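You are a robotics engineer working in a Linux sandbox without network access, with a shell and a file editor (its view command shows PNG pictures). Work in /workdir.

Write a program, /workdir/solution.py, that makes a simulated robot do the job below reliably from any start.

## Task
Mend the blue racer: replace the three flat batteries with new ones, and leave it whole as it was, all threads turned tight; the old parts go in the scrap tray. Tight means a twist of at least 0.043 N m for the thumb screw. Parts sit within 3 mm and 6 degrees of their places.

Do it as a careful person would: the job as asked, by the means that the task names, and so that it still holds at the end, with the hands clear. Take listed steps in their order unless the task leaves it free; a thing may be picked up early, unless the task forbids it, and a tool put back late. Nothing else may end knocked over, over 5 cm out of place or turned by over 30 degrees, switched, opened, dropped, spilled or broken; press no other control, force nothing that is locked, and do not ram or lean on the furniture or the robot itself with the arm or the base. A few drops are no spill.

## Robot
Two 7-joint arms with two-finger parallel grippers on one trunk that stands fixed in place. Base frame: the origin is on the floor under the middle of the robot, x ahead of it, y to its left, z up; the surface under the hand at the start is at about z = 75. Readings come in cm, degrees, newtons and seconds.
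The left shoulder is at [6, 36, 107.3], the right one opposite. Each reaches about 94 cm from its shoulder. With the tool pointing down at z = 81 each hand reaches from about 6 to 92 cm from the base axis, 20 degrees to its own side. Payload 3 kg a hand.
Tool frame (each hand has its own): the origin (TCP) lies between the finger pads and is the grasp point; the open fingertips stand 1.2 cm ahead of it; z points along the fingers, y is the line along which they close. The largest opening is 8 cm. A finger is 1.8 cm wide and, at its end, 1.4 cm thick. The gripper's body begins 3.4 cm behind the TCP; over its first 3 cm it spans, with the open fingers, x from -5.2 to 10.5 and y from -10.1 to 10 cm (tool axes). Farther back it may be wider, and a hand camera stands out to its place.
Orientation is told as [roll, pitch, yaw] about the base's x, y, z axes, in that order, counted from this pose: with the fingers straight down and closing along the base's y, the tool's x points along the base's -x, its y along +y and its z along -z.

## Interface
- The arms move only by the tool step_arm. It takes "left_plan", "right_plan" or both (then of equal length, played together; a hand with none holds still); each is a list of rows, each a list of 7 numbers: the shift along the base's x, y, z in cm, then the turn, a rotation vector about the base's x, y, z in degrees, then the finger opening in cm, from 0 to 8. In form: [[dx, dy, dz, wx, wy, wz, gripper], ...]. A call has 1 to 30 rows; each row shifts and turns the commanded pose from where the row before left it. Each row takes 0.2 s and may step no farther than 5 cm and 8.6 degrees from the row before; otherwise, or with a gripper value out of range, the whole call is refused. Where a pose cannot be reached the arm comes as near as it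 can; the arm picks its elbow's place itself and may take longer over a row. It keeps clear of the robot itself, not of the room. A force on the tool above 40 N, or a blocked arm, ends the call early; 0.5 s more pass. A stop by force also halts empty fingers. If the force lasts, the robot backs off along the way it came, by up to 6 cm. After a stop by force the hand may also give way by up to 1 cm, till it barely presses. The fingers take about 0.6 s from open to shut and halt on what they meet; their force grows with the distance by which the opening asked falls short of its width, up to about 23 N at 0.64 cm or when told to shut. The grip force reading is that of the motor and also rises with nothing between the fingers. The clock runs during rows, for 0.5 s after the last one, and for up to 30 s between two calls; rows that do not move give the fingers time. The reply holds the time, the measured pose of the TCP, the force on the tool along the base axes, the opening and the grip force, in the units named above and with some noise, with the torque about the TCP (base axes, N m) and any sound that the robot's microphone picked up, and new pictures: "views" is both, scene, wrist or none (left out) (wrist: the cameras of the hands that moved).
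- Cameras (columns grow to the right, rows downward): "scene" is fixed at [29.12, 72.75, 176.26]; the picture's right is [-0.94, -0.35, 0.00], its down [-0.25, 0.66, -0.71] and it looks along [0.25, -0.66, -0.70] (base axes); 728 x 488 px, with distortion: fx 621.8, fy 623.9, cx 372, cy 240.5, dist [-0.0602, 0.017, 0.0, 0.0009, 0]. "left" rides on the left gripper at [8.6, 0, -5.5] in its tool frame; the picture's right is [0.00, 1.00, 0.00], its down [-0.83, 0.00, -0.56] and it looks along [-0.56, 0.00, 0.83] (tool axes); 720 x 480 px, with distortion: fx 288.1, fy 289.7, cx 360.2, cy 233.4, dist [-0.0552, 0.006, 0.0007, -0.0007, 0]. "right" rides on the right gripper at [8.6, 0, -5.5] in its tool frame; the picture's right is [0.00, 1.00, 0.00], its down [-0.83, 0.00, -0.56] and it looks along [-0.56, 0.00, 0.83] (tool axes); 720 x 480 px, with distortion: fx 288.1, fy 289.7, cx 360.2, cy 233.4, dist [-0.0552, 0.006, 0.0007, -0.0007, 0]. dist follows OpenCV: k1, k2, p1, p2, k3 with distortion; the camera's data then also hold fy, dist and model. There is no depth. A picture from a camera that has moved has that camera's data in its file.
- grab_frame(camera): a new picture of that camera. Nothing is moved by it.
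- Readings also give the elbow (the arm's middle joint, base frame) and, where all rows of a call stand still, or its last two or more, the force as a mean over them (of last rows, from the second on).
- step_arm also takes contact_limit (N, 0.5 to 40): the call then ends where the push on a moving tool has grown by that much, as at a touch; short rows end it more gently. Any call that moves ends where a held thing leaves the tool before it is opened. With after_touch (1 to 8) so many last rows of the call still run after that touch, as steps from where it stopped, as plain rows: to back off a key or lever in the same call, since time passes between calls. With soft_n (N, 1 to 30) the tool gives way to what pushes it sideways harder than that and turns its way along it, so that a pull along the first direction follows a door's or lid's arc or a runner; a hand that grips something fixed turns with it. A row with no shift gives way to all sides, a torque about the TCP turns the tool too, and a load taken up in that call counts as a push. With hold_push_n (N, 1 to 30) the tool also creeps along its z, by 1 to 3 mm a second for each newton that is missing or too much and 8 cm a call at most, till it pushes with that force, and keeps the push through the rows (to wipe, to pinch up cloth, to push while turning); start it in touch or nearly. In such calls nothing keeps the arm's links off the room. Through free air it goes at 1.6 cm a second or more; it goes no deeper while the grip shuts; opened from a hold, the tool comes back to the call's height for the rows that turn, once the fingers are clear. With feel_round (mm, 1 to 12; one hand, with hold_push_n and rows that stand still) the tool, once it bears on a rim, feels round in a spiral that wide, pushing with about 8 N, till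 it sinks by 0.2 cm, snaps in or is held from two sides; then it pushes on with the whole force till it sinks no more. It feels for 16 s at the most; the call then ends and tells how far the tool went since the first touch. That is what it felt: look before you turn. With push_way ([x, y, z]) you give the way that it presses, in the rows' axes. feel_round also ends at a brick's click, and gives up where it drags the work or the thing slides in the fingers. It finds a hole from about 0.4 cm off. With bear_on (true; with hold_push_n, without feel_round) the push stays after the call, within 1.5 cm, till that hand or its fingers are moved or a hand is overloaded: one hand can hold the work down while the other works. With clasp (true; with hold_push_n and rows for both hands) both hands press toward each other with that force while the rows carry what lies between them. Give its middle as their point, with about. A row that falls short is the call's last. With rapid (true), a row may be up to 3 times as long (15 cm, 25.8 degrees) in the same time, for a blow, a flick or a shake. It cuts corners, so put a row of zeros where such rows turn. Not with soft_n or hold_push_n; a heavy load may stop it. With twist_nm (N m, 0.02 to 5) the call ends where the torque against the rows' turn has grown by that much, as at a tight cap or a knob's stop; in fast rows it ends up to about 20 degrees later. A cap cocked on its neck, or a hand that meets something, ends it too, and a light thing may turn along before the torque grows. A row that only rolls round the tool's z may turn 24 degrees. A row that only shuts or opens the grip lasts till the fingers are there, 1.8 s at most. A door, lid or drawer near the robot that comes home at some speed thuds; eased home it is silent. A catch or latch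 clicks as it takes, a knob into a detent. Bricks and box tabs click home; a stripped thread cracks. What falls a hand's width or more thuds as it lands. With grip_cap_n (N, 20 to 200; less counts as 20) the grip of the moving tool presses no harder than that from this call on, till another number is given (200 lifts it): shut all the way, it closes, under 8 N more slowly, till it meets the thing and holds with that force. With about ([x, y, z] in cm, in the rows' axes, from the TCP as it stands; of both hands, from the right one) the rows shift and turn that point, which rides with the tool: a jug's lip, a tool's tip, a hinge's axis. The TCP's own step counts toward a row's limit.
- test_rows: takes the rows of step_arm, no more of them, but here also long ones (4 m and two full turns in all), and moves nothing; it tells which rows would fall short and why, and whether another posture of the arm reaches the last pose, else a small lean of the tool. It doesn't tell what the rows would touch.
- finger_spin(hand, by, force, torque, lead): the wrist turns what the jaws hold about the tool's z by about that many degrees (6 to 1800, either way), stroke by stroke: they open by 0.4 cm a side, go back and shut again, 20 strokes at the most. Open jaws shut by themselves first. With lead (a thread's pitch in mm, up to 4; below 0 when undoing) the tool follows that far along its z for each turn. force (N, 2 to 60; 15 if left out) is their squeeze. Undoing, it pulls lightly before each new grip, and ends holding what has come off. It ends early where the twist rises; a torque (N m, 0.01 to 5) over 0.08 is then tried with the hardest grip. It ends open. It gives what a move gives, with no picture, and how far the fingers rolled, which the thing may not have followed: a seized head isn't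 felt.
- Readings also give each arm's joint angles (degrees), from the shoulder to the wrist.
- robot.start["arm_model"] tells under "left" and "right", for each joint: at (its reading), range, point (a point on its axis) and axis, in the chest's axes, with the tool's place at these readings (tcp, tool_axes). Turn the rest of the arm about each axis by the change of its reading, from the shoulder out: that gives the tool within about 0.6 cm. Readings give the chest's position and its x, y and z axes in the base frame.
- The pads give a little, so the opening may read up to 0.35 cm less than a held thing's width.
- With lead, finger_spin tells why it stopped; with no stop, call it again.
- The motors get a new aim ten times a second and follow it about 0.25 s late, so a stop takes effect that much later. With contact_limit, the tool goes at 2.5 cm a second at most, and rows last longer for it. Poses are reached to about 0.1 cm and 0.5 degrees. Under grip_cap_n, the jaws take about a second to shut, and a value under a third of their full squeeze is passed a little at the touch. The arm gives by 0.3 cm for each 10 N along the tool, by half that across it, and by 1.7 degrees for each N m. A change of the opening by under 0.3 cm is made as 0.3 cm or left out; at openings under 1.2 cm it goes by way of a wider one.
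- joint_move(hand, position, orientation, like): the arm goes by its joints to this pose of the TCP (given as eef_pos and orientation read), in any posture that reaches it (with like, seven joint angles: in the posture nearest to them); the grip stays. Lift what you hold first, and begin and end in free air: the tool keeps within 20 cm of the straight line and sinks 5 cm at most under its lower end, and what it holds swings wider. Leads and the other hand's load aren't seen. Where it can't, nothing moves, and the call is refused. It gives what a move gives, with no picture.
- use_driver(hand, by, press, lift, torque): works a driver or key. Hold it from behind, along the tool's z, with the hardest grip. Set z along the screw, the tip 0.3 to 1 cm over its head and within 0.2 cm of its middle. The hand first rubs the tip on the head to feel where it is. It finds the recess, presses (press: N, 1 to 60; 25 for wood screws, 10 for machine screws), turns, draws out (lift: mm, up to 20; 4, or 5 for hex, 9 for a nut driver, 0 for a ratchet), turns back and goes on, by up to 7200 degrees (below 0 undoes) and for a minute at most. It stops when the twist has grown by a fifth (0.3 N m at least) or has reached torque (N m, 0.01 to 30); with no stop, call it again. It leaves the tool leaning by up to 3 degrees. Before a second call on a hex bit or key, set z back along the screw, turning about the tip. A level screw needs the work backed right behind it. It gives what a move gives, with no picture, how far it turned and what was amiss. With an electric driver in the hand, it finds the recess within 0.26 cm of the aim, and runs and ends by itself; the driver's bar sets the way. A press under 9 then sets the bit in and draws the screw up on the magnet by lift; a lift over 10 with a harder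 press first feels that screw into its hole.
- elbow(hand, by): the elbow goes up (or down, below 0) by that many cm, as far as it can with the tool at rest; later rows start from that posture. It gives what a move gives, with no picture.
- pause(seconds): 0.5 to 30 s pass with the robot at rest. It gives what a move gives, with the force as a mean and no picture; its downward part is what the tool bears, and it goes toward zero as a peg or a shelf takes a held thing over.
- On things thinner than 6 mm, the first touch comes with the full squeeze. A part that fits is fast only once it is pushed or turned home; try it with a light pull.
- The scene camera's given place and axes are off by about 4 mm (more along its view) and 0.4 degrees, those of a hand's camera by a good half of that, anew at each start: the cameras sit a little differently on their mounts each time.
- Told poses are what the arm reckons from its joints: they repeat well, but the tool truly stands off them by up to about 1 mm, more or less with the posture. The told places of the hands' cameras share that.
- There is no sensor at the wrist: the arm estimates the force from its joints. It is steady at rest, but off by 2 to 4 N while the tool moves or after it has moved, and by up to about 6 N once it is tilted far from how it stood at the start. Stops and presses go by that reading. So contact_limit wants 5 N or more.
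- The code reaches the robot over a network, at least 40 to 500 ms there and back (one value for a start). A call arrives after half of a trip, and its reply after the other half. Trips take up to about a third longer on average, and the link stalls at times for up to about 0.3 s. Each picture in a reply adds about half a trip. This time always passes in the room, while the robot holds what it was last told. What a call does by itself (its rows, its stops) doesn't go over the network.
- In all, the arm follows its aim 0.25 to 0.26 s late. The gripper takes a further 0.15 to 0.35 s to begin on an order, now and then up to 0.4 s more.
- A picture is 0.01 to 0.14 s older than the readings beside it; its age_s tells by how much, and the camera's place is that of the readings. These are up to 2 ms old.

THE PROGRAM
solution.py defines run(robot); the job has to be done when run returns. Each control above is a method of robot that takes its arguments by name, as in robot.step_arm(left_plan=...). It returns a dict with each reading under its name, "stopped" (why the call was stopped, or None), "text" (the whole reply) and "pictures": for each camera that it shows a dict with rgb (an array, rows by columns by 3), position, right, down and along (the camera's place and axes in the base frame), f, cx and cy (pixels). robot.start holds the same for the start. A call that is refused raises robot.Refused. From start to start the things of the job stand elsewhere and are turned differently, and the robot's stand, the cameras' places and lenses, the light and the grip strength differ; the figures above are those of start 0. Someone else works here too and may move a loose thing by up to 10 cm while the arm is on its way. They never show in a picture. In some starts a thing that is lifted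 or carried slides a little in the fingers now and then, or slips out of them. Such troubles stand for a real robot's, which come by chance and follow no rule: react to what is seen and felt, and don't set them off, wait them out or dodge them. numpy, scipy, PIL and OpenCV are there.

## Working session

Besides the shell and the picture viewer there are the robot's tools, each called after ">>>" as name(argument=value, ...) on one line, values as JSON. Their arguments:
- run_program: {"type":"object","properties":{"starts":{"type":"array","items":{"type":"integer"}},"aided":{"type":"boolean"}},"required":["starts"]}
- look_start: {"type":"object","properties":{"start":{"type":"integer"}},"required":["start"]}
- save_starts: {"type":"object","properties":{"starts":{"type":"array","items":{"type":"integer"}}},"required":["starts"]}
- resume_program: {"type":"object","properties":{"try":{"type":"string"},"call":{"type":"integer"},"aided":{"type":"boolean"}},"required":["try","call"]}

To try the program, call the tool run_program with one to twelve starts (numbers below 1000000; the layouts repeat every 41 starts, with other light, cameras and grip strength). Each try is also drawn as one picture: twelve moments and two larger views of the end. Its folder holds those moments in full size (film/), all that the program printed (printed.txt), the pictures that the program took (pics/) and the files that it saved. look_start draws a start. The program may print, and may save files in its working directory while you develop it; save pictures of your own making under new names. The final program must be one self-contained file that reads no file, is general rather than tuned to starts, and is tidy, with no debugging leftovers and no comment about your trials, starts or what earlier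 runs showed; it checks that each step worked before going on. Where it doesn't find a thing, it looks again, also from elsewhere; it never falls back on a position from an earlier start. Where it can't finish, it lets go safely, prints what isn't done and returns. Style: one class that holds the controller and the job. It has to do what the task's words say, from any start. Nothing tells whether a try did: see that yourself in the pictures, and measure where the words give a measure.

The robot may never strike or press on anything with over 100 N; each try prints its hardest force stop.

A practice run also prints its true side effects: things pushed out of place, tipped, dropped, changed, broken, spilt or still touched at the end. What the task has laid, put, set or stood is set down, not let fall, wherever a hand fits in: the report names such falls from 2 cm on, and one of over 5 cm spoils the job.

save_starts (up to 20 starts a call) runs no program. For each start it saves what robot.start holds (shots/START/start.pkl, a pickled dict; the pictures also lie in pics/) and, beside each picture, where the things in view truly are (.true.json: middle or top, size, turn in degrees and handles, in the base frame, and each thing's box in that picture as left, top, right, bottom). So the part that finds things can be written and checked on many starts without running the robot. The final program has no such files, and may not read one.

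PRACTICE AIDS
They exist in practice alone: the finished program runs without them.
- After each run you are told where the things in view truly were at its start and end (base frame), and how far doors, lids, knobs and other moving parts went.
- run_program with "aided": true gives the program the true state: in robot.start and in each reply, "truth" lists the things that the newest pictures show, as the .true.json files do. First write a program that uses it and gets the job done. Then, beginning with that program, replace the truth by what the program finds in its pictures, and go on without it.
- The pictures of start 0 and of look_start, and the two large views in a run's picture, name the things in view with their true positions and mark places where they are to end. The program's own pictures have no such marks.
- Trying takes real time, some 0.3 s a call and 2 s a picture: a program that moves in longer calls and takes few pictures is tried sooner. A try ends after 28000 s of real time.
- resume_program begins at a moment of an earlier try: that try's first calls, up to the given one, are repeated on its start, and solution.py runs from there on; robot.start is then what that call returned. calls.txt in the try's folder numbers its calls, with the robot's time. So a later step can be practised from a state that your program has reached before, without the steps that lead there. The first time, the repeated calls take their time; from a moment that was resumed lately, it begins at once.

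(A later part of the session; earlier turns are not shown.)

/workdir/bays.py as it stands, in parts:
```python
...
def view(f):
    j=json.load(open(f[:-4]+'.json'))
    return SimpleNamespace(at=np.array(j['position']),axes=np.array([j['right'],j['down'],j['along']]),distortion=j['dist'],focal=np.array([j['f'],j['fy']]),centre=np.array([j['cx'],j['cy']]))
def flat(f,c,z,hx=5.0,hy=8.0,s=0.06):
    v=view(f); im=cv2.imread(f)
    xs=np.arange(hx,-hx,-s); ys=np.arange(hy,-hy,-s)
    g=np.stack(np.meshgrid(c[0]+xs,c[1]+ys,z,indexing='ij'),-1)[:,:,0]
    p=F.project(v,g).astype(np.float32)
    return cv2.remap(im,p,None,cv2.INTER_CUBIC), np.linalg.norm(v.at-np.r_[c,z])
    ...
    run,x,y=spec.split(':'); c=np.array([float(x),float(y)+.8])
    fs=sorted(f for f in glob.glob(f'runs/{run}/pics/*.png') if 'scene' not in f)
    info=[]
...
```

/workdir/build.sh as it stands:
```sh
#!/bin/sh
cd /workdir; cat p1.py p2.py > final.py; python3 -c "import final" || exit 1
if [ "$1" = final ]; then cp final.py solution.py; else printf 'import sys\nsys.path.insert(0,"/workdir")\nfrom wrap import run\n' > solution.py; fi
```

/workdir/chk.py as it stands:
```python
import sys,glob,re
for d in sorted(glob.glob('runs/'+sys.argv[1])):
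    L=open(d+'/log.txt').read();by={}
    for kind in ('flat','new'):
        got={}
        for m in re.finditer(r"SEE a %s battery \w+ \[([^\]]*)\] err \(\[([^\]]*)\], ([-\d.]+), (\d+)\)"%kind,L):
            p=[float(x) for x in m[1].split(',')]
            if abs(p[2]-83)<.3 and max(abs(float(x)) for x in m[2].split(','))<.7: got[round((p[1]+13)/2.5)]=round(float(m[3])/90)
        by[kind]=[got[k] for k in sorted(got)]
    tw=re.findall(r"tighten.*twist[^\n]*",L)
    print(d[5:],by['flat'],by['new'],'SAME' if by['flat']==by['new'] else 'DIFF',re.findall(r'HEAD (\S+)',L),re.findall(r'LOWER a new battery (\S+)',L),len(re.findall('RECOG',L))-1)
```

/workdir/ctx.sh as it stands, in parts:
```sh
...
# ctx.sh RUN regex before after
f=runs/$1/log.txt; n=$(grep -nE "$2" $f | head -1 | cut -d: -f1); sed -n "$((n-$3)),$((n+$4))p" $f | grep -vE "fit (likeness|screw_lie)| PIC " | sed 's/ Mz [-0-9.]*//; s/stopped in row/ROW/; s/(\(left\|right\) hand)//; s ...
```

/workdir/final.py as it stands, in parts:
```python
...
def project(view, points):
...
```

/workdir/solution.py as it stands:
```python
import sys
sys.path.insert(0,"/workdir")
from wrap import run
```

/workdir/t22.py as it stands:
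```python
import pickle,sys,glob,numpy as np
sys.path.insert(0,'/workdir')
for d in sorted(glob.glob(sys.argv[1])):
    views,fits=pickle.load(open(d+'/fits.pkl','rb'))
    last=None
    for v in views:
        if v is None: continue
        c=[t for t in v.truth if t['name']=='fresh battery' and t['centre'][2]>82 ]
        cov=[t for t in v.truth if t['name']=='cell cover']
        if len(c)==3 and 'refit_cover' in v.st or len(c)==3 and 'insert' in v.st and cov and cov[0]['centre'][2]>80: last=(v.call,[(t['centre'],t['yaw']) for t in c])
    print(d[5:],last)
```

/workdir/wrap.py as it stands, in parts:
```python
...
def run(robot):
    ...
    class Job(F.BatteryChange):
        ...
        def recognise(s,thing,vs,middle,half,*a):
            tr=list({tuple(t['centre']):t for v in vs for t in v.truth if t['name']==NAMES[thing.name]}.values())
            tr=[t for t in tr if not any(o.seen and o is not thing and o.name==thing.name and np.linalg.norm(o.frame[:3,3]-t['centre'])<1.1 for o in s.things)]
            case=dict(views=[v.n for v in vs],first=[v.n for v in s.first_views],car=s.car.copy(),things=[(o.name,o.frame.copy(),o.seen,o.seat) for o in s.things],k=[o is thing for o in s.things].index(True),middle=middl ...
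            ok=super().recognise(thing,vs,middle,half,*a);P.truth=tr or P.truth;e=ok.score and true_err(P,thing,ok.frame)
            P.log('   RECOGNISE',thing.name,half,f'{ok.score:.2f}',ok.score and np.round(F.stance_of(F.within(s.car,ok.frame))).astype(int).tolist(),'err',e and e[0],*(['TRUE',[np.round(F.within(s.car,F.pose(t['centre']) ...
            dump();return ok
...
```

>>> run_program(starts=[117,118,119,120,121,122], aided=true)

```text
start 117: the program ran to its end; ended at 1155 s after 612 calls; force stops 0; side effects: none; picture: runs/063_start117/film.png
truly, at the start (base frame, cm): fresh battery middle [69.3, -14.7, 77.7], turned -90.0 degrees; fresh battery middle [69.3, -18.5, 77.7], turned -90.0 degrees; fresh battery middle [69.3, -22.3, 77.7], turned -90.0 degrees; cell cover middle [78.3, 1.1, 83.6], turned -90.0 degrees; thumb screw middle [78.3, -3.9, 83.5], turned -90.0 degrees; rally scrap top [70.5, 22.7, 76.8], turned -90.0 degrees; scrap tray middle [70.5, 22.7, 77.9], turned -90.0 degrees; blue racer middle [78.3, 1.8, 80.5], turned -90.0 degrees
truly, at the end (base frame, cm): cell cover middle [78.3, 1.0, 83.6], turned -90.0 degrees; thumb screw middle [78.3, -4.0, 83.5], turned -69.0 degrees; flat battery middle [71.2, 22.7, 77.5], turned -2.0 degrees; flat battery middle [67.9, 22.7, 77.5], turned -179.0 degrees; flat battery middle [69.6, 22.7, 77.5], turned 3.0 degrees; rally scrap top [70.6, 22.7, 76.8], turned -90.0 degrees
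truly, parts that move: test button slides from 0 (shut) to 3 (open) mm: -0 at the start, -0 to -0 on the way, -0 at the end; tester spring slides from 0 (shut) to 3 (open) mm: -0 at the start, -0 to -0 on the way, -0 at the end; tester needle turns from 0 (shut) to 85 (open) degrees: 0 at the start, 0 to 0 on the way, 0 at the end; charger switch slides from 0 (shut) to 14 (open) mm: 0 at the start, 0 to 0 on the way, 0 at the end; green box lid turns from 0 (shut) to 115 (open) degrees: -0 at the start, -0 to -0 on the way, -0 at the end; front charger spring slides from 0 (shut) to 3 (open) mm: -0 at the start, -0 to -0 on the way, -0 at the end
c351 a new battery does not lie in its slot
c465 a new battery does not lie in its slot
c610 The racer is mended.
t 1155.4 MB 291

start 118: the program ran to its end; ended at 1286 s after 637 calls; force stops 0; side effects: none; picture: runs/063_start118/film.png
truly, at the start (base frame, cm): fresh battery middle [69.3, -19.7, 77.7], turned -90.0 degrees; fresh battery middle [69.3, -23.5, 77.7], turned -90.0 degrees; fresh battery middle [69.3, -27.3, 77.7], turned -90.0 degrees; cell cover middle [78.3, -3.9, 83.6], turned -90.0 degrees; thumb screw middle [78.3, -8.9, 83.5], turned -90.0 degrees; rally scrap top [70.5, 17.7, 76.8], turned -90.0 degrees; scrap tray middle [70.5, 17.7, 77.9], turned -90.0 degrees; blue racer middle [78.3, -3.2, 80.5], turned -90.0 degrees
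truly, at the end (base frame, cm): fresh battery middle [78.4, -0.6, 83.0], turned -90.0 degrees; cell cover middle [78.3, -4.0, 83.6], turned -90.0 degrees; thumb screw middle [78.3, -9.0, 83.5], turned -47.0 degrees; flat battery middle [71.6, 17.6, 77.5], turned 180.0 degrees; flat battery middle [67.8, 17.6, 77.5], turned -1.0 degrees; flat battery middle [69.8, 17.7, 77.5], turned -177.0 degrees; rally scrap top [70.5, 17.6, 76.8], turned -90.0 degrees
truly, parts that move: test button slides from 0 (shut) to 3 (open) mm: -0 at the start, -0 to -0 on the way, -0 at the end; tester spring slides from 0 (shut) to 3 (open) mm: -0 at the start, -0 to -0 on the way, -0 at the end; tester needle turns from 0 (shut) to 85 (open) degrees: 0 at the start, 0 to 0 on the way, 0 at the end; charger switch slides from 0 (shut) to 14 (open) mm: 0 at the start, 0 to 0 on the way, 0 at the end; green box lid turns from 0 (shut) to 115 (open) degrees: -0 at the start, -0 to -0 on the way, -0 at the end
c363 a new battery does not lie in its slot
c413 a new battery does not lie in its slot
c484 a new battery does not lie in its slot
c635 The racer is mended.
t 1286.4 MB 295

start 119: the program ran to its end; ended at 1312 s after 587 calls; force stops 0; side effects: none; picture: runs/063_start119/film.png
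truly, at the start (base frame, cm): fresh battery middle [64.3, -9.7, 77.7], turned -90.0 degrees; fresh battery middle [64.3, -13.5, 77.7], turned -90.0 degrees; fresh battery middle [64.3, -17.3, 77.7], turned -90.0 degrees; cell cover middle [73.3, 6.1, 83.6], turned -90.0 degrees; thumb screw middle [73.3, 1.1, 83.5], turned -90.0 degrees; rally scrap top [65.5, 27.7, 76.8], turned -90.0 degrees; scrap tray middle [65.5, 27.7, 77.9], turned -90.0 degrees; blue racer middle [73.3, 6.8, 80.5], turned -90.0 degrees; battery job board middle [70.5, 7.0, 78.6], turned -90.0 degrees
truly, at the end (base frame, cm): cell cover middle [73.4, 6.1, 83.6], turned -90.0 degrees; thumb screw middle [73.3, 1.1, 83.5], turned -61.0 degrees; flat battery middle [67.4, 27.7, 77.5], turned -2.0 degrees; flat battery middle [63.0, 27.7, 77.5], turned -180.0 degrees; flat battery middle [64.8, 27.8, 77.5], turned 1.0 degrees; rally scrap top [65.6, 27.7, 76.8], turned -90.0 degrees; scrap tray middle [65.6, 27.7, 77.9], turned -90.0 degrees
truly, parts that move: test button slides from 0 (shut) to 3 (open) mm: -0 at the start, -0 to -0 on the way, -0 at the end; tester spring slides from 0 (shut) to 3 (open) mm: -0 at the start, -0 to -0 on the way, -0 at the end; tester needle turns from 0 (shut) to 85 (open) degrees: 0 at the start, 0 to 0 on the way, 0 at the end; charger switch slides from 0 (shut) to 14 (open) mm: 0 at the start, 0 to 0 on the way, 0 at the end; green box lid turns from 0 (shut) to 115 (open) degrees: -0 at the start, -0 to -0 on the way, -0 at the end
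c339 a new battery does not lie in its slot
c585 The racer is mended.
t 1311.8 MB 290

start 120: the program ran to its end; ended at 1497 s after 639 calls; force stops 0; side effects: none; picture: runs/063_start120/film.png
truly, at the start (base frame, cm): fresh battery middle [64.3, -4.7, 77.7], turned -90.0 degrees; fresh battery middle [64.3, -8.5, 77.7], turned -90.0 degrees; fresh battery middle [64.3, -12.3, 77.7], turned -90.0 degrees; cell cover middle [73.3, 11.1, 83.6], turned -90.0 degrees; thumb screw middle [73.3, 6.1, 83.5], turned -90.0 degrees; rally scrap top [65.5, 32.7, 76.8], turned -90.0 degrees; scrap tray middle [65.5, 32.7, 77.9], turned -90.0 degrees; blue racer middle [73.3, 11.8, 80.5], turned -90.0 degrees; battery job board middle [70.5, 12.0, 78.6], turned -90.0 degrees; blue racer leaflet middle [96.7, -7.7, 88.3], turned -90.0 degrees; screwdriver middle [89.2, 36.3, 75.8], turned -70.0 degrees
truly, at the end (base frame, cm): cell cover middle [73.3, 11.0, 83.6], turned -91.0 degrees; thumb screw middle [73.2, 6.1, 83.5], turned -46.0 degrees; flat battery middle [67.4, 32.7, 77.5], turned 180.0 degrees; rally scrap top [65.6, 32.7, 76.8], turned -90.0 degrees; scrap tray middle [65.6, 32.7, 77.9], turned -90.0 degrees
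truly, parts that move: test button slides from 0 (shut) to 3 (open) mm: -0 at the start, -0 to -0 on the way, -0 at the end; tester spring slides from 0 (shut) to 3 (open) mm: -0 at the start, -0 to -0 on the way, -0 at the end; tester needle turns from 0 (shut) to 85 (open) degrees: 0 at the start, 0 to 0 on the way, 0 at the end; charger switch slides from 0 (shut) to 14 (open) mm: 0 at the start, 0 to 0 on the way, 0 at the end
c385 a new battery does not lie in its slot
c466 a new battery does not lie in its slot
c637 The racer is mended.
t 1496.4 MB 305

start 121: the program ran to its end; ended at 1067 s after 564 calls; force stops 0; side effects: none; picture: runs/063_start121/film.png
truly, at the start (base frame, cm): fresh battery middle [64.3, -9.7, 77.7], turned -90.0 degrees; fresh battery middle [64.3, -13.5, 77.7], turned -90.0 degrees; fresh battery middle [64.3, -17.3, 77.7], turned -90.0 degrees; cell cover middle [73.3, 6.1, 83.6], turned -90.0 degrees; thumb screw middle [73.3, 1.1, 83.5], turned -90.0 degrees; rally scrap top [65.5, 27.7, 76.8], turned -90.0 degrees; scrap tray middle [65.5, 27.7, 77.9], turned -90.0 degrees; blue racer middle [73.3, 6.8, 80.5], turned -90.0 degrees; battery job board middle [70.5, 7.0, 78.6], turned -90.0 degrees
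truly, at the end (base frame, cm): cell cover middle [73.3, 6.0, 83.6], turned -90.0 degrees; thumb screw middle [73.3, 1.0, 83.5], turned -60.0 degrees; flat battery middle [67.1, 27.7, 77.5], turned 0.0 degrees; flat battery middle [62.8, 27.8, 77.5], turned -179.0 degrees; flat battery middle [64.6, 27.8, 77.5], turned 0.0 degrees; rally scrap top [65.5, 27.7, 76.8], turned -90.0 degrees; scrap tray middle [65.5, 27.7, 77.9], turned -90.0 degrees
truly, parts that move: test button slides from 0 (shut) to 3 (open) mm: -0 at the start, -0 to -0 on the way, -0 at the end; tester spring slides from 0 (shut) to 3 (open) mm: -0 at the start, -0 to -0 on the way, -0 at the end; tester needle turns from 0 (shut) to 85 (open) degrees: 0 at the start, 0 to 0 on the way, 0 at the end; charger switch slides from 0 (shut) to 14 (open) mm: 0 at the start, 0 to 0 on the way, 0 at the end; green box lid turns from 0 (shut) to 115 (open) degrees: -0 at the start, -0 to -0 on the way, -0 at the end
c337 a new battery does not lie in its slot
c562 The racer is mended.
t 1066.8 MB 278

start 122: the program ran to its end; ended at 1003 s after 545 calls; force stops 0; side effects: none; picture: runs/063_start122/film.png
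truly, at the start (base frame, cm): fresh battery middle [69.3, -24.7, 77.7], turned -90.0 degrees; fresh battery middle [69.3, -28.5, 77.7], turned -90.0 degrees; fresh battery middle [69.3, -32.3, 77.7], turned -90.0 degrees; cell cover middle [78.3, -8.9, 83.6], turned -90.0 degrees; thumb screw middle [78.3, -13.9, 83.5], turned -90.0 degrees; rally scrap top [70.5, 12.7, 76.8], turned -90.0 degrees; scrap tray middle [70.5, 12.7, 77.9], turned -90.0 degrees; blue racer middle [78.3, -8.2, 80.5], turned -90.0 degrees
truly, at the end (base frame, cm): cell cover middle [78.3, -9.0, 83.6], turned -90.0 degrees; thumb screw middle [78.4, -14.0, 83.5], turned -25.0 degrees; flat battery middle [69.6, 12.7, 77.5], turned -179.0 degrees; flat battery middle [72.3, 12.7, 77.5], turned -1.0 degrees; flat battery middle [68.1, 12.7, 77.5], turned -177.0 degrees; rally scrap top [70.5, 12.7, 76.8], turned -90.0 degrees
truly, parts that move: test button slides from 0 (shut) to 3 (open) mm: -0 at the start, -0 to -0 on the way, -0 at the end; tester spring slides from 0 (shut) to 3 (open) mm: -0 at the start, -0 to -0 on the way, -0 at the end; tester needle turns from 0 (shut) to 85 (open) degrees: 0 at the start, 0 to 0 on the way, 0 at the end; charger switch slides from 0 (shut) to 14 (open) mm: 0 at the start, 0 to 0 on the way, 0 at the end; green box lid turns from 0 (shut) to 115 (open) degrees: -0 at the start, -0 to -0 on the way, -0 at the end
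c365 a new battery does not lie in its slot
c543 The racer is mended.
t 1002.6 MB 278
```

```bash
cd /workdir && rm cfg.json; python3 t22.py 'runs/063*'; for d in runs/063*; do echo == $d; sed -n '/STEP 9/,/STEP 12/p' $d/log.txt | grep -E "STEP|touch<press|LOWER|PRINT|RECOG|close_on<lift" | sed 's/ Mz [-0-9.]*//; s/stopped in row/ROW/; s/  */ /g; s/, /,/g; s/ j \[.*//; s/ a new battery//; s/does not lie in its slot//; s/RECOGNISE/R/; s/ err.*//' | awk '/touch<press/{split($5,a,","); printf "press %s ", a[3]; next} /close_on/{printf "lo w%s ", $NF; next} {printf "%s | ", substr($0,1,30)} END{print ""}'; done; python3 chk.py '063*' | cut -c1-75
```

```text
063_start117 (559, [([78.3, 4.6, 83.0], -90.0), ([78.3, -0.4, 83.0], -90.0), ([78.3, 2.0, 83.0], 89.0)])
063_start118 (584, [([78.4, -0.5, 83.0], -90.0), ([78.4, -5.6, 83.0], -89.0), ([78.4, -3.0, 83.0], 90.0)])
063_start119 (532, [([73.4, 9.5, 83.0], -90.0), ([73.4, 7.0, 83.0], 91.0), ([73.4, 4.6, 83.0], -90.0)])
063_start120 (589, [([73.3, 14.5, 83.0], -89.0), ([73.2, 12.0, 83.0], 91.0), ([73.3, 9.6, 83.0], -90.0)])
063_start121 (514, [([73.4, 9.5, 83.0], -90.0), ([73.4, 7.0, 83.0], 90.0), ([73.4, 4.5, 83.0], -89.0)])
063_start122 (493, [([78.4, -5.5, 83.0], -90.0), ([78.4, -10.5, 83.0], -90.0), ([78.4, -8.1, 83.0], 90.0)])
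== runs/063_start117
STEP 9 <lambda> |  LOWER -0.06 | press 85.31] PRINT c351  |  R 19 0.78 [0,0,0,90,-1] | lo w4.81 lo w4.95  LOWER 0.02 | press 84.94] STEP 10 <lambda> |  LOWER 0.2 | press 84.92] STEP 11 <lambda> |  LOWER 0.12 | press 85.42] PRINT c465  |  R 19 0.75 [3,0,0,-89,-5] | lo w4.81 lo w4.95  LOWER -0.01 | press 84.96] STEP 12 refit_cover | 
== runs/063_start118
STEP 9 <lambda> |  LOWER -0.22 | press 84.94] STEP 10 <lambda> |  LOWER -0.09 | press 85.37] PRINT c363  |  R 19 0.75 [-2,0,0,-93,-12] | lo w4.95 lo w4.98  LOWER 0.03 | PRINT c413  |  R 19 0.82 [-2,0,0,-89,-7] | lo w4.92 lo w4.98  LOWER -0.04 | press 84.95] STEP 11 <lambda> |  LOWER -0.08 | press 85.35] PRINT c484  |  R 19 0.80 [3,0,0,-93,-9] | lo w4.95 lo w4.95  LOWER -0.04 | press 84.93] STEP 12 refit_cover | 
== runs/063_start119
STEP 9 <lambda> |  LOWER 0.16 | PRINT c339  |  R 19 0.72 [0,0,0,93,-16] |  LOWER 0.12 |  R 19 0.99 [21,-3,-6,44,2] |  LOWER 0.11 | press 84.94] STEP 10 <lambda> |  LOWER -0.07 | press 84.94] STEP 11 <lambda> |  LOWER 0.15 | press 84.93] STEP 12 refit_cover | 
== runs/063_start120
STEP 9 <lambda> |  LOWER -0.2 | press 84.91] STEP 10 <lambda> |  LOWER -0.14 | press 85.35] PRINT c385  |  R 19 0.66 [-3,0,0,-87,-8] | lo w4.93 lo w4.96  LOWER -0.12 | press 84.91] STEP 11 <lambda> |  LOWER -0.15 | press 85.36] PRINT c466  |  R 19 0.62 [2,0,0,-86,-11] | lo w4.96 lo w4.96  LOWER 0.04 | press 84.92] STEP 12 refit_cover | 
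== runs/063_start121
STEP 9 <lambda> |  LOWER -0.06 | press 85.44] PRINT c337  |  R 19 0.76 [0,0,0,94,-9] | lo w4.93 lo w4.96  LOWER -0.02 | press 85.06] STEP 10 <lambda> |  LOWER 0.11 | press 85.03] STEP 11 <lambda> |  LOWER 0.1 | press 85.02] STEP 12 refit_cover | 
== runs/063_start122
STEP 9 <lambda> |  LOWER -0.07 | press 84.97] STEP 10 <lambda> |  LOWER -0.08 | press 85.38] PRINT c365  |  R 19 0.79 [-2,0,0,-92,-7] | lo w4.93 lo w4.99  LOWER -0.0 | press 84.96] STEP 11 <lambda> |  LOWER -0.14 | press 85.0] STEP 12 refit_cover | 
063_start117 [-1, 1, -1] [-1, 1, -1] SAME ['1.38', '1.81', '1.46', '1.38'] 
063_start118 [-1, 1, -1] [-1, 1, -1] SAME ['1.37', '1.76', '1.43', '1.35'] 
063_start119 [-1, 1, -1] [-1, 1, -1] SAME ['1.37', '1.79', '1.44', '1.38'] 
063_start120 [-1, 1, -1] [-1, 1, -1] SAME ['1.38', '1.79', '1.46', '1.37'] 
063_start121 [-1, 1, -1] [-1, 1, -1] SAME ['1.37', '1.77', '1.44', '1.35'] 
063_start122 [-1, 1, -1] [-1, 1, -1] SAME ['1.33', '1.76', '1.44', '1.34'] 
```

```bash
cd /workdir && ls cfg.json 2>&1; ./build.sh final && cp solution.py sol_064.py && awk 'length>100' solution.py | wc -l && diff sol_058.py solution.py | head -80
```

```text
ls: cannot access 'cfg.json': No such file or directory
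0
953a954,958
>     def in_bay(self, frame):
>         """Tells whether a battery lies in a slot, be it with one end up on a contact."""
>         local = within(self.car, frame)
>         return (abs(local[:3, 3]) < [2.9, .5, .48]).all() and abs(local[1, 0]) > .96
> 
960c965,966
<         for grip, yaw in product(thing.grips, range(0, 180, 15) if on_end else [yaw]):
---
>         grips = [RIM_GRIP] if thing.rolls and self.in_bay(frame) else thing.grips
>         for grip, yaw in product(grips, range(0, 180, 15) if on_end else [yaw]):
1115,1118d1120
<     def in_bay(self, cell):
<         frame = within(self.car, cell.frame)
<         return (abs(frame[:3, 3] - [0, 0, -.1]) < [2.9, .5, .3]).all() and abs(frame[1, 0]) > .99
< 
1148c1150
<         if plan.grip is RIM_GRIP and self.in_bay(thing):
---
>         if plan.grip is RIM_GRIP and self.in_bay(thing.frame):
1423,1430c1425,1431
<         if self.stands_in(STAND, SCREW_STOOD):
<             return
<         self.take(screw, lambda: self.on_car(goals))
<         self.insert(goals, [STAND_HOLE], ring(.12), .65)
<         self.release(1.4)
<         screw.frame, views = self.car @ goals[0], [self.look()]
<         if not self.see(screw, views, .3) or screw_lie(views, screw.frame[:3, 3])[2, 2] < .9:
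<             self.search(screw)
---
>         if not self.stands_in(STAND, SCREW_STOOD):
>             self.take(screw, lambda: self.on_car(goals))
>             self.insert(goals, [STAND_HOLE], ring(.12), .65)
>             self.release(1.4)
>             screw.frame, views = self.car @ goals[0], [self.look()]
>             if not self.see(screw, views, .3) or screw_lie(views, screw.frame[:3, 3])[2, 2] < .9:
>                 self.search(screw)
1432a1434
>         screw.frame = self.car @ goals[0]
1589c1591
<         self.insert(goals, [TAB_HOLE], ring(.1, .2), .22)
---
>         self.insert(goals, [TAB_HOLE], ring(.1, .2, .3), .22)
```

>>> run_program(starts=[312,313,314,315,316,317,318,319,320,321,322,323])

```text
start 312: the program ran to its end; ended at 1181 s after 499 calls; force stops 0; side effects: none; picture: runs/064_start312/film.png
truly, at the start (base frame, cm): fresh battery middle [59.3, -19.7, 77.7], turned -90.0 degrees; fresh battery middle [59.3, -23.5, 77.7], turned -90.0 degrees; fresh battery middle [59.3, -27.3, 77.7], turned -90.0 degrees; cell cover middle [68.3, -3.9, 83.6], turned -90.0 degrees; thumb screw middle [68.3, -8.9, 83.5], turned -90.0 degrees; rally scrap top [60.5, 17.7, 76.8], turned -90.0 degrees; scrap tray middle [60.5, 17.7, 77.9], turned -90.0 degrees; blue racer middle [68.3, -3.2, 80.5], turned -90.0 degrees; battery job board middle [65.5, -3.0, 78.6], turned -90.0 degrees; screwdriver middle [84.2, 21.3, 75.8], turned -70.0 degrees; test button middle [90.0, 7.0, 77.0], slid to -0.0 (shut 0.0, open 0.3); battery tester middle [94.0, 7.0, 76.5], turned -90.0 degrees; blue racer leaflet middle [90.7, -23.3, 88.3], turned -89.0 degrees
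truly, at the end (base frame, cm): cell cover middle [68.3, -3.9, 83.6], turned -90.0 degrees; thumb screw middle [68.3, -8.9, 83.5], turned -48.0 degrees; flat battery middle [61.2, 17.9, 77.5], turned -180.0 degrees; flat battery middle [59.8, 17.9, 77.5], turned 180.0 degrees; flat battery middle [57.9, 17.8, 77.5], turned 0.0 degrees; rally scrap top [60.5, 17.8, 76.8], turned -90.0 degrees; scrap tray middle [60.5, 17.8, 77.9], turned -90.0 degrees
truly, parts that move: test button slides from 0 (shut) to 3 (open) mm: -0 at the start, -0 to -0 on the way, -0 at the end; tester spring slides from 0 (shut) to 3 (open) mm: -0 at the start, -0 to -0 on the way, -0 at the end; tester needle turns from 0 (shut) to 85 (open) degrees: 0 at the start, 0 to 0 on the way, 0 at the end; green box lid turns from 0 (shut) to 115 (open) degrees: -0 at the start, -0 to -0 on the way, -0 at the end; charger switch slides from 0 (shut) to 14 (open) mm: 0 at the start, 0 to 0 on the way, 0 at the end
The racer is mended.

start 313: the program ran to its end; ended at 1084 s after 501 calls; force stops 0; side effects: none; picture: runs/064_start313/film.png
truly, at the start (base frame, cm): fresh battery middle [69.3, -9.7, 77.7], turned -90.0 degrees; fresh battery middle [69.3, -13.5, 77.7], turned -90.0 degrees; fresh battery middle [69.3, -17.3, 77.7], turned -90.0 degrees; cell cover middle [78.3, 6.1, 83.6], turned -90.0 degrees; thumb screw middle [78.3, 1.1, 83.5], turned -90.0 degrees; rally scrap top [70.5, 27.7, 76.8], turned -90.0 degrees; scrap tray middle [70.5, 27.7, 77.9], turned -90.0 degrees; blue racer middle [78.3, 6.8, 80.5], turned -90.0 degrees; battery job board middle [75.5, 7.0, 78.6], turned -90.0 degrees
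truly, at the end (base frame, cm): cell cover middle [78.3, 6.1, 83.6], turned -91.0 degrees; thumb screw middle [78.2, 1.1, 83.5], turned 22.0 degrees; flat battery middle [72.2, 27.7, 77.5], turned 0.0 degrees; rally scrap top [70.6, 27.7, 76.8], turned -90.0 degrees; scrap tray middle [70.6, 27.7, 77.9], turned -90.0 degrees
truly, parts that move: test button slides from 0 (shut) to 3 (open) mm: -0 at the start, -0 to -0 on the way, -0 at the end; tester spring slides from 0 (shut) to 3 (open) mm: -0 at the start, -0 to -0 on the way, -0 at the end; tester needle turns from 0 (shut) to 85 (open) degrees: 0 at the start, 0 to 0 on the way, 0 at the end; charger switch slides from 0 (shut) to 14 (open) mm: 0 at the start, 0 to 0 on the way, 0 at the end; green box lid turns from 0 (shut) to 115 (open) degrees: -0 at the start, -0 to -0 on the way, -0 at the end
The racer is mended.

start 314: the program ran to its end; ended at 1088 s after 515 calls; force stops 0; side effects: none; picture: runs/064_start314/film.png
truly, at the start (base frame, cm): fresh battery middle [64.3, -24.7, 77.7], turned -90.0 degrees; fresh battery middle [64.3, -28.5, 77.7], turned -90.0 degrees; fresh battery middle [64.3, -32.3, 77.7], turned -90.0 degrees; cell cover middle [73.3, -8.9, 83.6], turned -90.0 degrees; thumb screw middle [73.3, -13.9, 83.5], turned -90.0 degrees; rally scrap top [65.5, 12.7, 76.8], turned -90.0 degrees; scrap tray middle [65.5, 12.7, 77.9], turned -90.0 degrees; blue racer middle [73.3, -8.2, 80.5], turned -90.0 degrees; battery job board middle [70.5, -8.0, 78.6], turned -90.0 degrees; screwdriver middle [89.2, 16.3, 75.8], turned -70.0 degrees
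truly, at the end (base frame, cm): cell cover middle [73.3, -9.0, 83.6], turned -90.0 degrees; thumb screw middle [73.3, -14.0, 83.5], turned -21.0 degrees; flat battery middle [66.7, 12.7, 77.5], turned -180.0 degrees; flat battery middle [63.1, 12.7, 77.5], turned 0.0 degrees; flat battery middle [64.9, 12.7, 77.5], turned -179.0 degrees; rally scrap top [65.6, 12.7, 76.8], turned -90.0 degrees
truly, parts that move: test button slides from 0 (shut) to 3 (open) mm: -0 at the start, -0 to -0 on the way, -0 at the end; tester spring slides from 0 (shut) to 3 (open) mm: -0 at the start, -0 to -0 on the way, -0 at the end; tester needle turns from 0 (shut) to 85 (open) degrees: 0 at the start, 0 to 0 on the way, 0 at the end; charger switch slides from 0 (shut) to 14 (open) mm: 0 at the start, 0 to 0 on the way, 0 at the end; green box lid turns from 0 (shut) to 115 (open) degrees: -0 at the start, -0 to -0 on the way, -0 at the end
The racer is mended.

start 315: the program ran to its end; ended at 1115 s after 505 calls; force stops 0; side effects: none; picture: runs/064_start315/film.png
truly, at the start (base frame, cm): fresh battery middle [64.3, -14.7, 77.7], turned -90.0 degrees; fresh battery middle [64.3, -18.5, 77.7], turned -90.0 degrees; fresh battery middle [64.3, -22.3, 77.7], turned -90.0 degrees; cell cover middle [73.3, 1.1, 83.6], turned -90.0 degrees; thumb screw middle [73.3, -3.9, 83.5], turned -90.0 degrees; rally scrap top [65.5, 22.7, 76.8], turned -90.0 degrees; scrap tray middle [65.5, 22.7, 77.9], turned -90.0 degrees; blue racer middle [73.3, 1.8, 80.5], turned -90.0 degrees; battery job board middle [70.5, 2.0, 78.6], turned -90.0 degrees; screwdriver middle [89.2, 26.3, 75.8], turned -70.0 degrees; test button middle [95.0, 12.0, 77.0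], slid to -0.0 (shut 0.0, open 0.3)
truly, at the end (base frame, cm): fresh battery middle [73.3, 4.5, 83.0], turned -90.0 degrees; fresh battery middle [73.3, -0.5, 83.0], turned -90.0 degrees; cell cover middle [73.3, 1.1, 83.6], turned -90.0 degrees; thumb screw middle [73.3, -3.9, 83.5], turned -41.0 degrees; flat battery middle [66.4, 22.5, 77.5], turned 0.0 degrees; flat battery middle [63.0, 22.6, 77.5], turned -180.0 degrees; flat battery middle [64.8, 22.6, 77.5], turned 3.0 degrees; rally scrap top [65.6, 22.6, 76.8], turned -90.0 degrees; scrap tray middle [65.6, 22.6, 77.9], turned -90.0 degrees
truly, parts that move: test button slides from 0 (shut) to 3 (open) mm: -0 at the start, -0 to -0 on the way, -0 at the end; tester spring slides from 0 (shut) to 3 (open) mm: -0 at the start, -0 to -0 on the way, -0 at the end; tester needle turns from 0 (shut) to 85 (open) degrees: 0 at the start, 0 to 0 on the way, 0 at the end; green box lid turns from 0 (shut) to 115 (open) degrees: -0 at the start, -0 to -0 on the way, -0 at the end; charger switch slides from 0 (shut) to 14 (open) mm: 0 at the start, 0 to 0 on the way, 0 at the end
The racer is mended.

start 316: the program ran to its end; ended at 970 s after 517 calls; force stops 0; side effects: none; picture: runs/064_start316/film.png
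truly, at the start (base frame, cm): fresh battery middle [64.3, -9.7, 77.7], turned -90.0 degrees; fresh battery middle [64.3, -13.5, 77.7], turned -90.0 degrees; fresh battery middle [64.3, -17.3, 77.7], turned -90.0 degrees; cell cover middle [73.3, 6.1, 83.6], turned -90.0 degrees; thumb screw middle [73.3, 1.1, 83.5], turned -90.0 degrees; rally scrap top [65.5, 27.7, 76.8], turned -90.0 degrees; scrap tray middle [65.5, 27.7, 77.9], turned -90.0 degrees; blue racer middle [73.3, 6.8, 80.5], turned -90.0 degrees; battery job board middle [70.5, 7.0, 78.6], turned -90.0 degrees; screwdriver middle [89.2, 31.3, 75.8], turned -70.0 degrees; blue racer leaflet middle [96.1, -10.9, 88.3], turned -91.0 degrees
truly, at the end (base frame, cm): cell cover middle [73.3, 6.1, 83.6], turned -90.0 degrees; thumb screw middle [73.3, 1.1, 83.5], turned -10.0 degrees; flat battery middle [66.3, 27.7, 77.5], turned 0.0 degrees; flat battery middle [62.9, 27.7, 77.5], turned 180.0 degrees; flat battery middle [64.5, 27.7, 77.5], turned 1.0 degrees; rally scrap top [65.5, 27.7, 76.8], turned -90.0 degrees; scrap tray middle [65.5, 27.7, 77.9], turned -90.0 degrees
truly, parts that move: test button slides from 0 (shut) to 3 (open) mm: -0 at the start, -0 to -0 on the way, -0 at the end; tester spring slides from 0 (shut) to 3 (open) mm: -0 at the start, -0 to -0 on the way, -0 at the end; tester needle turns from 0 (shut) to 85 (open) degrees: 0 at the start, 0 to 0 on the way, 0 at the end; charger switch slides from 0 (shut) to 14 (open) mm: 0 at the start, 0 to 0 on the way, 0 at the end; green box lid turns from 0 (shut) to 115 (open) degrees: -0 at the start, -0 to -0 on the way, -0 at the end
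the fingers do not get round the thumb screw
The racer is mended.

start 317: the program ran to its end; ended at 1016 s after 505 calls; force stops 0; side effects: none; picture: runs/064_start317/film.png
truly, at the start (base frame, cm): fresh battery middle [69.3, -14.7, 77.7], turned -90.0 degrees; fresh battery middle [69.3, -18.5, 77.7], turned -90.0 degrees; fresh battery middle [69.3, -22.3, 77.7], turned -90.0 degrees; cell cover middle [78.3, 1.1, 83.6], turned -90.0 degrees; thumb screw middle [78.3, -3.9, 83.5], turned -90.0 degrees; rally scrap top [70.5, 22.7, 76.8], turned -90.0 degrees; scrap tray middle [70.5, 22.7, 77.9], turned -90.0 degrees; blue racer middle [78.3, 1.8, 80.5], turned -90.0 degrees; battery job board middle [75.5, 2.0, 78.6], turned -90.0 degrees
truly, at the end (base frame, cm): cell cover middle [78.3, 1.0, 83.6], turned -91.0 degrees; thumb screw middle [78.2, -3.9, 83.5], turned -17.0 degrees; flat battery middle [67.9, 22.7, 77.5], turned -1.0 degrees; flat battery middle [71.8, 22.7, 77.5], turned -180.0 degrees; flat battery middle [69.3, 22.7, 77.5], turned -1.0 degrees; rally scrap top [70.5, 22.7, 76.8], turned -90.0 degrees
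truly, parts that move: test button slides from 0 (shut) to 3 (open) mm: -0 at the start, -0 to -0 on the way, -0 at the end; tester spring slides from 0 (shut) to 3 (open) mm: -0 at the start, -0 to -0 on the way, -0 at the end; tester needle turns from 0 (shut) to 85 (open) degrees: 0 at the start, 0 to 0 on the way, 0 at the end; charger switch slides from 0 (shut) to 14 (open) mm: 0 at the start, 0 to 0 on the way, 0 at the end; green box lid turns from 0 (shut) to 115 (open) degrees: -0 at the start, -0 to -0 on the way, -0 at the end
The racer is mended.

start 318: the program ran to its end; ended at 1043 s after 491 calls; force stops 0; side effects: none; picture: runs/064_start318/film.png
truly, at the start (base frame, cm): fresh battery middle [59.3, -9.7, 77.7], turned -90.0 degrees; fresh battery middle [59.3, -13.5, 77.7], turned -90.0 degrees; fresh battery middle [59.3, -17.3, 77.7], turned -90.0 degrees; cell cover middle [68.3, 6.1, 83.6], turned -90.0 degrees; thumb screw middle [68.3, 1.1, 83.5], turned -90.0 degrees; rally scrap top [60.5, 27.7, 76.8], turned -90.0 degrees; scrap tray middle [60.5, 27.7, 77.9], turned -90.0 degrees; blue racer middle [68.3, 6.8, 80.5], turned -90.0 degrees; battery job board middle [65.5, 7.0, 78.6], turned -90.0 degrees; blue racer leaflet middle [92.6, -15.1, 88.3], turned -89.0 degrees; screwdriver middle [84.2, 31.3, 75.8], turned -70.0 degrees
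truly, at the end (base frame, cm): cell cover middle [68.2, 6.0, 83.6], turned -91.0 degrees; thumb screw middle [68.2, 1.1, 83.5], turned -45.0 degrees; flat battery middle [61.2, 27.6, 77.5], turned 0.0 degrees; flat battery middle [58.1, 27.6, 77.5], turned -179.0 degrees; flat battery middle [59.6, 27.6, 77.5], turned 3.0 degrees; rally scrap top [60.6, 27.7, 76.8], turned -90.0 degrees; scrap tray middle [60.6, 27.7, 77.9], turned -90.0 degrees
truly, parts that move: test button slides from 0 (shut) to 3 (open) mm: -0 at the start, -0 to -0 on the way, -0 at the end; tester spring slides from 0 (shut) to 3 (open) mm: -0 at the start, -0 to -0 on the way, -0 at the end; tester needle turns from 0 (shut) to 85 (open) degrees: 0 at the start, 0 to 0 on the way, 0 at the end; green box lid turns from 0 (shut) to 115 (open) degrees: -0 at the start, -0 to -0 on the way, -0 at the end; charger switch slides from 0 (shut) to 14 (open) mm: 0 at the start, 0 to 0 on the way, 0 at the end
The racer is mended.

start 319: the program ran to its end; ended at 955 s after 497 calls; force stops 0; side effects: none; picture: runs/064_start319/film.png
truly, at the start (base frame, cm): fresh battery middle [59.3, -19.7, 77.7], turned -90.0 degrees; fresh battery middle [59.3, -23.5, 77.7], turned -90.0 degrees; fresh battery middle [59.3, -27.3, 77.7], turned -90.0 degrees; cell cover middle [68.3, -3.9, 83.6], turned -90.0 degrees; thumb screw middle [68.3, -8.9, 83.5], turned -90.0 degrees; rally scrap top [60.5, 17.7, 76.8], turned -90.0 degrees; scrap tray middle [60.5, 17.7, 77.9], turned -90.0 degrees; blue racer middle [68.3, -3.2, 80.5], turned -90.0 degrees; battery job board middle [65.5, -3.0, 78.6], turned -90.0 degrees; screwdriver middle [84.2, 21.3, 75.8], turned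 -70.0 degrees; test button middle [90.0, 7.0, 77.0], slid to -0.0 (shut 0.0, open 0.3)
truly, at the end (base frame, cm): cell cover middle [68.3, -4.0, 83.6], turned -90.0 degrees; thumb screw middle [68.2, -9.0, 83.5], turned -41.0 degrees; rally scrap top [60.5, 17.7, 76.8], turned -90.0 degrees; scrap tray middle [60.5, 17.7, 77.9], turned -90.0 degrees
truly, parts that move: test button slides from 0 (shut) to 3 (open) mm: -0 at the start, -0 to -0 on the way, -0 at the end; tester spring slides from 0 (shut) to 3 (open) mm: -0 at the start, -0 to -0 on the way, -0 at the end; tester needle turns from 0 (shut) to 85 (open) degrees: 0 at the start, 0 to 0 on the way, 0 at the end; green box lid turns from 0 (shut) to 115 (open) degrees: -0 at the start, -0 to -0 on the way, -0 at the end; charger switch slides from 0 (shut) to 14 (open) mm: 0 at the start, 0 to 0 on the way, 0 at the end
The racer is mended.

start 320: the program ran to its end; ended at 1133 s after 501 calls; force stops 0; side effects: none; picture: runs/064_start320/film.png
truly, at the start (base frame, cm): fresh battery middle [54.3, -9.7, 77.7], turned -90.0 degrees; fresh battery middle [54.3, -13.5, 77.7], turned -90.0 degrees; fresh battery middle [54.3, -17.3, 77.7], turned -90.0 degrees; cell cover middle [63.3, 6.1, 83.6], turned -90.0 degrees; thumb screw middle [63.3, 1.1, 83.5], turned -90.0 degrees; rally scrap top [55.5, 27.7, 76.8], turned -90.0 degrees; scrap tray middle [55.5, 27.7, 77.9], turned -90.0 degrees; blue racer middle [63.3, 6.8, 80.5], turned -90.0 degrees; battery job board middle [60.5, 7.0, 78.6], turned -90.0 degrees; blue racer leaflet middle [85.1, -10.2, 88.3], turned -91.0 degrees
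truly, at the end (base frame, cm): cell cover middle [63.3, 6.0, 83.6], turned -90.0 degrees; thumb screw middle [63.3, 1.0, 83.5], turned -11.0 degrees; flat battery middle [54.8, 27.8, 77.5], turned 0.0 degrees; flat battery middle [56.8, 27.8, 77.5], turned 0.0 degrees; flat battery middle [53.1, 27.9, 77.5], turned -1.0 degrees; rally scrap top [55.5, 27.8, 76.8], turned -90.0 degrees; scrap tray middle [55.5, 27.8, 77.9], turned -90.0 degrees
truly, parts that move: test button slides from 0 (shut) to 3 (open) mm: -0 at the start, -0 to -0 on the way, -0 at the end; tester spring slides from 0 (shut) to 3 (open) mm: -0 at the start, -0 to -0 on the way, -0 at the end; tester needle turns from 0 (shut) to 85 (open) degrees: 0 at the start, 0 to 0 on the way, 0 at the end; charger switch slides from 0 (shut) to 14 (open) mm: 0 at the start, 0 to 0 on the way, 0 at the end; green box lid turns from 0 (shut) to 115 (open) degrees: -0 at the start, -0 to -0 on the way, -0 at the end
The racer is mended.

start 321: the program ran to its end; ended at 1091 s after 507 calls; force stops 0; side effects: none; picture: runs/064_start321/film.png
truly, at the start (base frame, cm): fresh battery middle [64.3, -19.7, 77.7], turned -90.0 degrees; fresh battery middle [64.3, -23.5, 77.7], turned -90.0 degrees; fresh battery middle [64.3, -27.3, 77.7], turned -90.0 degrees; cell cover middle [73.3, -3.9, 83.6], turned -90.0 degrees; thumb screw middle [73.3, -8.9, 83.5], turned -90.0 degrees; rally scrap top [65.5, 17.7, 76.8], turned -90.0 degrees; scrap tray middle [65.5, 17.7, 77.9], turned -90.0 degrees; blue racer middle [73.3, -3.2, 80.5], turned -90.0 degrees; battery job board middle [70.5, -3.0, 78.6], turned -90.0 degrees
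truly, at the end (base frame, cm): cell cover middle [73.4, -4.0, 83.6], turned -90.0 degrees; thumb screw middle [73.4, -8.9, 83.5], turned -48.0 degrees; flat battery middle [66.1, 17.7, 77.5], turned 180.0 degrees; flat battery middle [64.6, 17.9, 77.5], turned 1.0 degrees; flat battery middle [62.8, 17.8, 77.5], turned -179.0 degrees; rally scrap top [65.5, 17.7, 76.8], turned -90.0 degrees
truly, parts that move: test button slides from 0 (shut) to 3 (open) mm: -0 at the start, -0 to -0 on the way, -0 at the end; tester spring slides from 0 (shut) to 3 (open) mm: -0 at the start, -0 to -0 on the way, -0 at the end; tester needle turns from 0 (shut) to 85 (open) degrees: 0 at the start, 0 to 0 on the way, 0 at the end; green box lid turns from 0 (shut) to 115 (open) degrees: -0 at the start, -0 to -0 on the way, -0 at the end; charger switch slides from 0 (shut) to 14 (open) mm: 0 at the start, 0 to 0 on the way, 0 at the end
The racer is mended.

start 322: the program ran to its end; ended at 983 s after 498 calls; force stops 0; side effects: none; picture: runs/064_start322/film.png
truly, at the start (base frame, cm): fresh battery middle [69.3, -14.7, 77.7], turned -90.0 degrees; fresh battery middle [69.3, -18.5, 77.7], turned -90.0 degrees; fresh battery middle [69.3, -22.3, 77.7], turned -90.0 degrees; cell cover middle [78.3, 1.1, 83.6], turned -90.0 degrees; thumb screw middle [78.3, -3.9, 83.5], turned -90.0 degrees; rally scrap top [70.5, 22.7, 76.8], turned -90.0 degrees; scrap tray middle [70.5, 22.7, 77.9], turned -90.0 degrees; blue racer middle [78.3, 1.8, 80.5], turned -90.0 degrees; battery job board middle [75.5, 2.0, 78.6], turned -90.0 degrees
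truly, at the end (base frame, cm): cell cover middle [78.3, 1.0, 83.6], turned -91.0 degrees; thumb screw middle [78.2, -4.0, 83.5], turned -26.0 degrees; flat battery middle [71.7, 22.7, 77.5], turned -2.0 degrees; flat battery middle [68.1, 22.7, 77.5], turned -180.0 degrees; flat battery middle [69.8, 22.7, 77.5], turned 2.0 degrees; rally scrap top [70.5, 22.7, 76.8], turned -90.0 degrees
truly, parts that move: test button slides from 0 (shut) to 3 (open) mm: -0 at the start, -0 to -0 on the way, -0 at the end; tester spring slides from 0 (shut) to 3 (open) mm: -0 at the start, -0 to -0 on the way, -0 at the end; tester needle turns from 0 (shut) to 85 (open) degrees: 0 at the start, 0 to 0 on the way, 0 at the end; charger switch slides from 0 (shut) to 14 (open) mm: 0 at the start, 0 to 0 on the way, 0 at the end; green box lid turns from 0 (shut) to 115 (open) degrees: -0 at the start, -0 to -0 on the way, -0 at the end
The racer is mended.

start 323: the program ran to its end; ended at 931 s after 506 calls; force stops 0; side effects: none; picture: runs/064_start323/film.png
truly, at the start (base frame, cm): fresh battery middle [69.3, -19.7, 77.7], turned -90.0 degrees; fresh battery middle [69.3, -23.5, 77.7], turned -90.0 degrees; fresh battery middle [69.3, -27.3, 77.7], turned -90.0 degrees; cell cover middle [78.3, -3.9, 83.6], turned -90.0 degrees; thumb screw middle [78.3, -8.9, 83.5], turned -90.0 degrees; rally scrap top [70.5, 17.7, 76.8], turned -90.0 degrees; scrap tray middle [70.5, 17.7, 77.9], turned -90.0 degrees; blue racer middle [78.3, -3.2, 80.5], turned -90.0 degrees; screwdriver middle [94.2, 21.3, 75.8], turned -70.0 degrees; battery job board middle [75.5, -3.0, 78.6], turned -90.0 degrees
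truly, at the end (base frame, cm): fresh battery middle [78.4, -0.5, 83.0], turned -90.0 degrees; cell cover middle [78.4, -4.0, 83.6], turned -90.0 degrees; thumb screw middle [78.4, -9.0, 83.5], turned -15.0 degrees; flat battery middle [71.4, 17.8, 77.5], turned -180.0 degrees; flat battery middle [67.8, 17.7, 77.5], turned -179.0 degrees; flat battery middle [70.1, 17.7, 77.5], turned -180.0 degrees; rally scrap top [70.6, 17.7, 76.8], turned -90.0 degrees
truly, parts that move: test button slides from 0 (shut) to 3 (open) mm: -0 at the start, -0 to -0 on the way, -0 at the end; tester spring slides from 0 (shut) to 3 (open) mm: -0 at the start, -0 to -0 on the way, -0 at the end; tester needle turns from 0 (shut) to 85 (open) degrees: 0 at the start, 0 to 0 on the way, 0 at the end; charger switch slides from 0 (shut) to 14 (open) mm: 0 at the start, 0 to 0 on the way, 0 at the end; green box lid turns from 0 (shut) to 115 (open) degrees: -0 at the start, -0 to -0 on the way, -0 at the end
The racer is mended.
```

```bash
cd /workdir && S="064_start312:68.3:-3.9 064_start313:78.3:6.1 064_start314:73.3:-8.9 064_start315:73.3:1.1 064_start316:73.3:6.1 064_start317:78.3:1.1 064_start318:68.3:6.1 064_start319:68.3:-3.9 064_start320:63.3:6.1 064_start321:73.3:-3.9 064_start322:78.3:1.1 064_start323:78.3:-3.9"; python3 bays.py v/bays64.png $S; cat > trays.py <<'EOF'
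import sys,glob,cv2,numpy as np
src=open('bays.py').read().split('rows=[]')[0];exec(src)
ims=[]
for spec in sys.argv[2:]:
    run,x,y=spec.split(':'); c=np.array([float(x)-7.8,float(y)+21.6])
    fs=sorted(f for f in glob.glob(f'runs/{run}/pics/*.png') if 'scene' not in f)
    best=None
    for f in fs:
        v=view(f);p=F.project(v,np.r_[c,77.5]);ray=np.r_[c,77.5]-v.at
        if 60<p[0]<660 and 40<p[1]<400 and ray@v.axes[2]>0 and np.linalg.norm(ray)<32 and -ray[2]/np.linalg.norm(ray)>.62:
            a,d=flat(f,c,77.8,6,7,.06);b=a.astype(float)+8
            pink=((b[...,2]/b[...,1]>1.2)&(b[...,0]/b[...,1]>1.0)).mean()
            if pink>.25: best=(f,a)
    a=np.clip(best[1]*min(1.8,220/np.percentile(best[1],99)),0,255).astype(np.uint8).copy()
    cv2.putText(a,run[-3:]+' '+best[0].split('/')[-1][:-4],(3,13),0,.45,(0,255,0),1);ims.append(a)
cv2.imwrite(sys.argv[1],np.vstack([np.hstack(ims[i:i+6]) for i in range(0,len(ims),6)]))
EOF
python3 trays.py v/trays64.png $S
```

```text
(no output)
```

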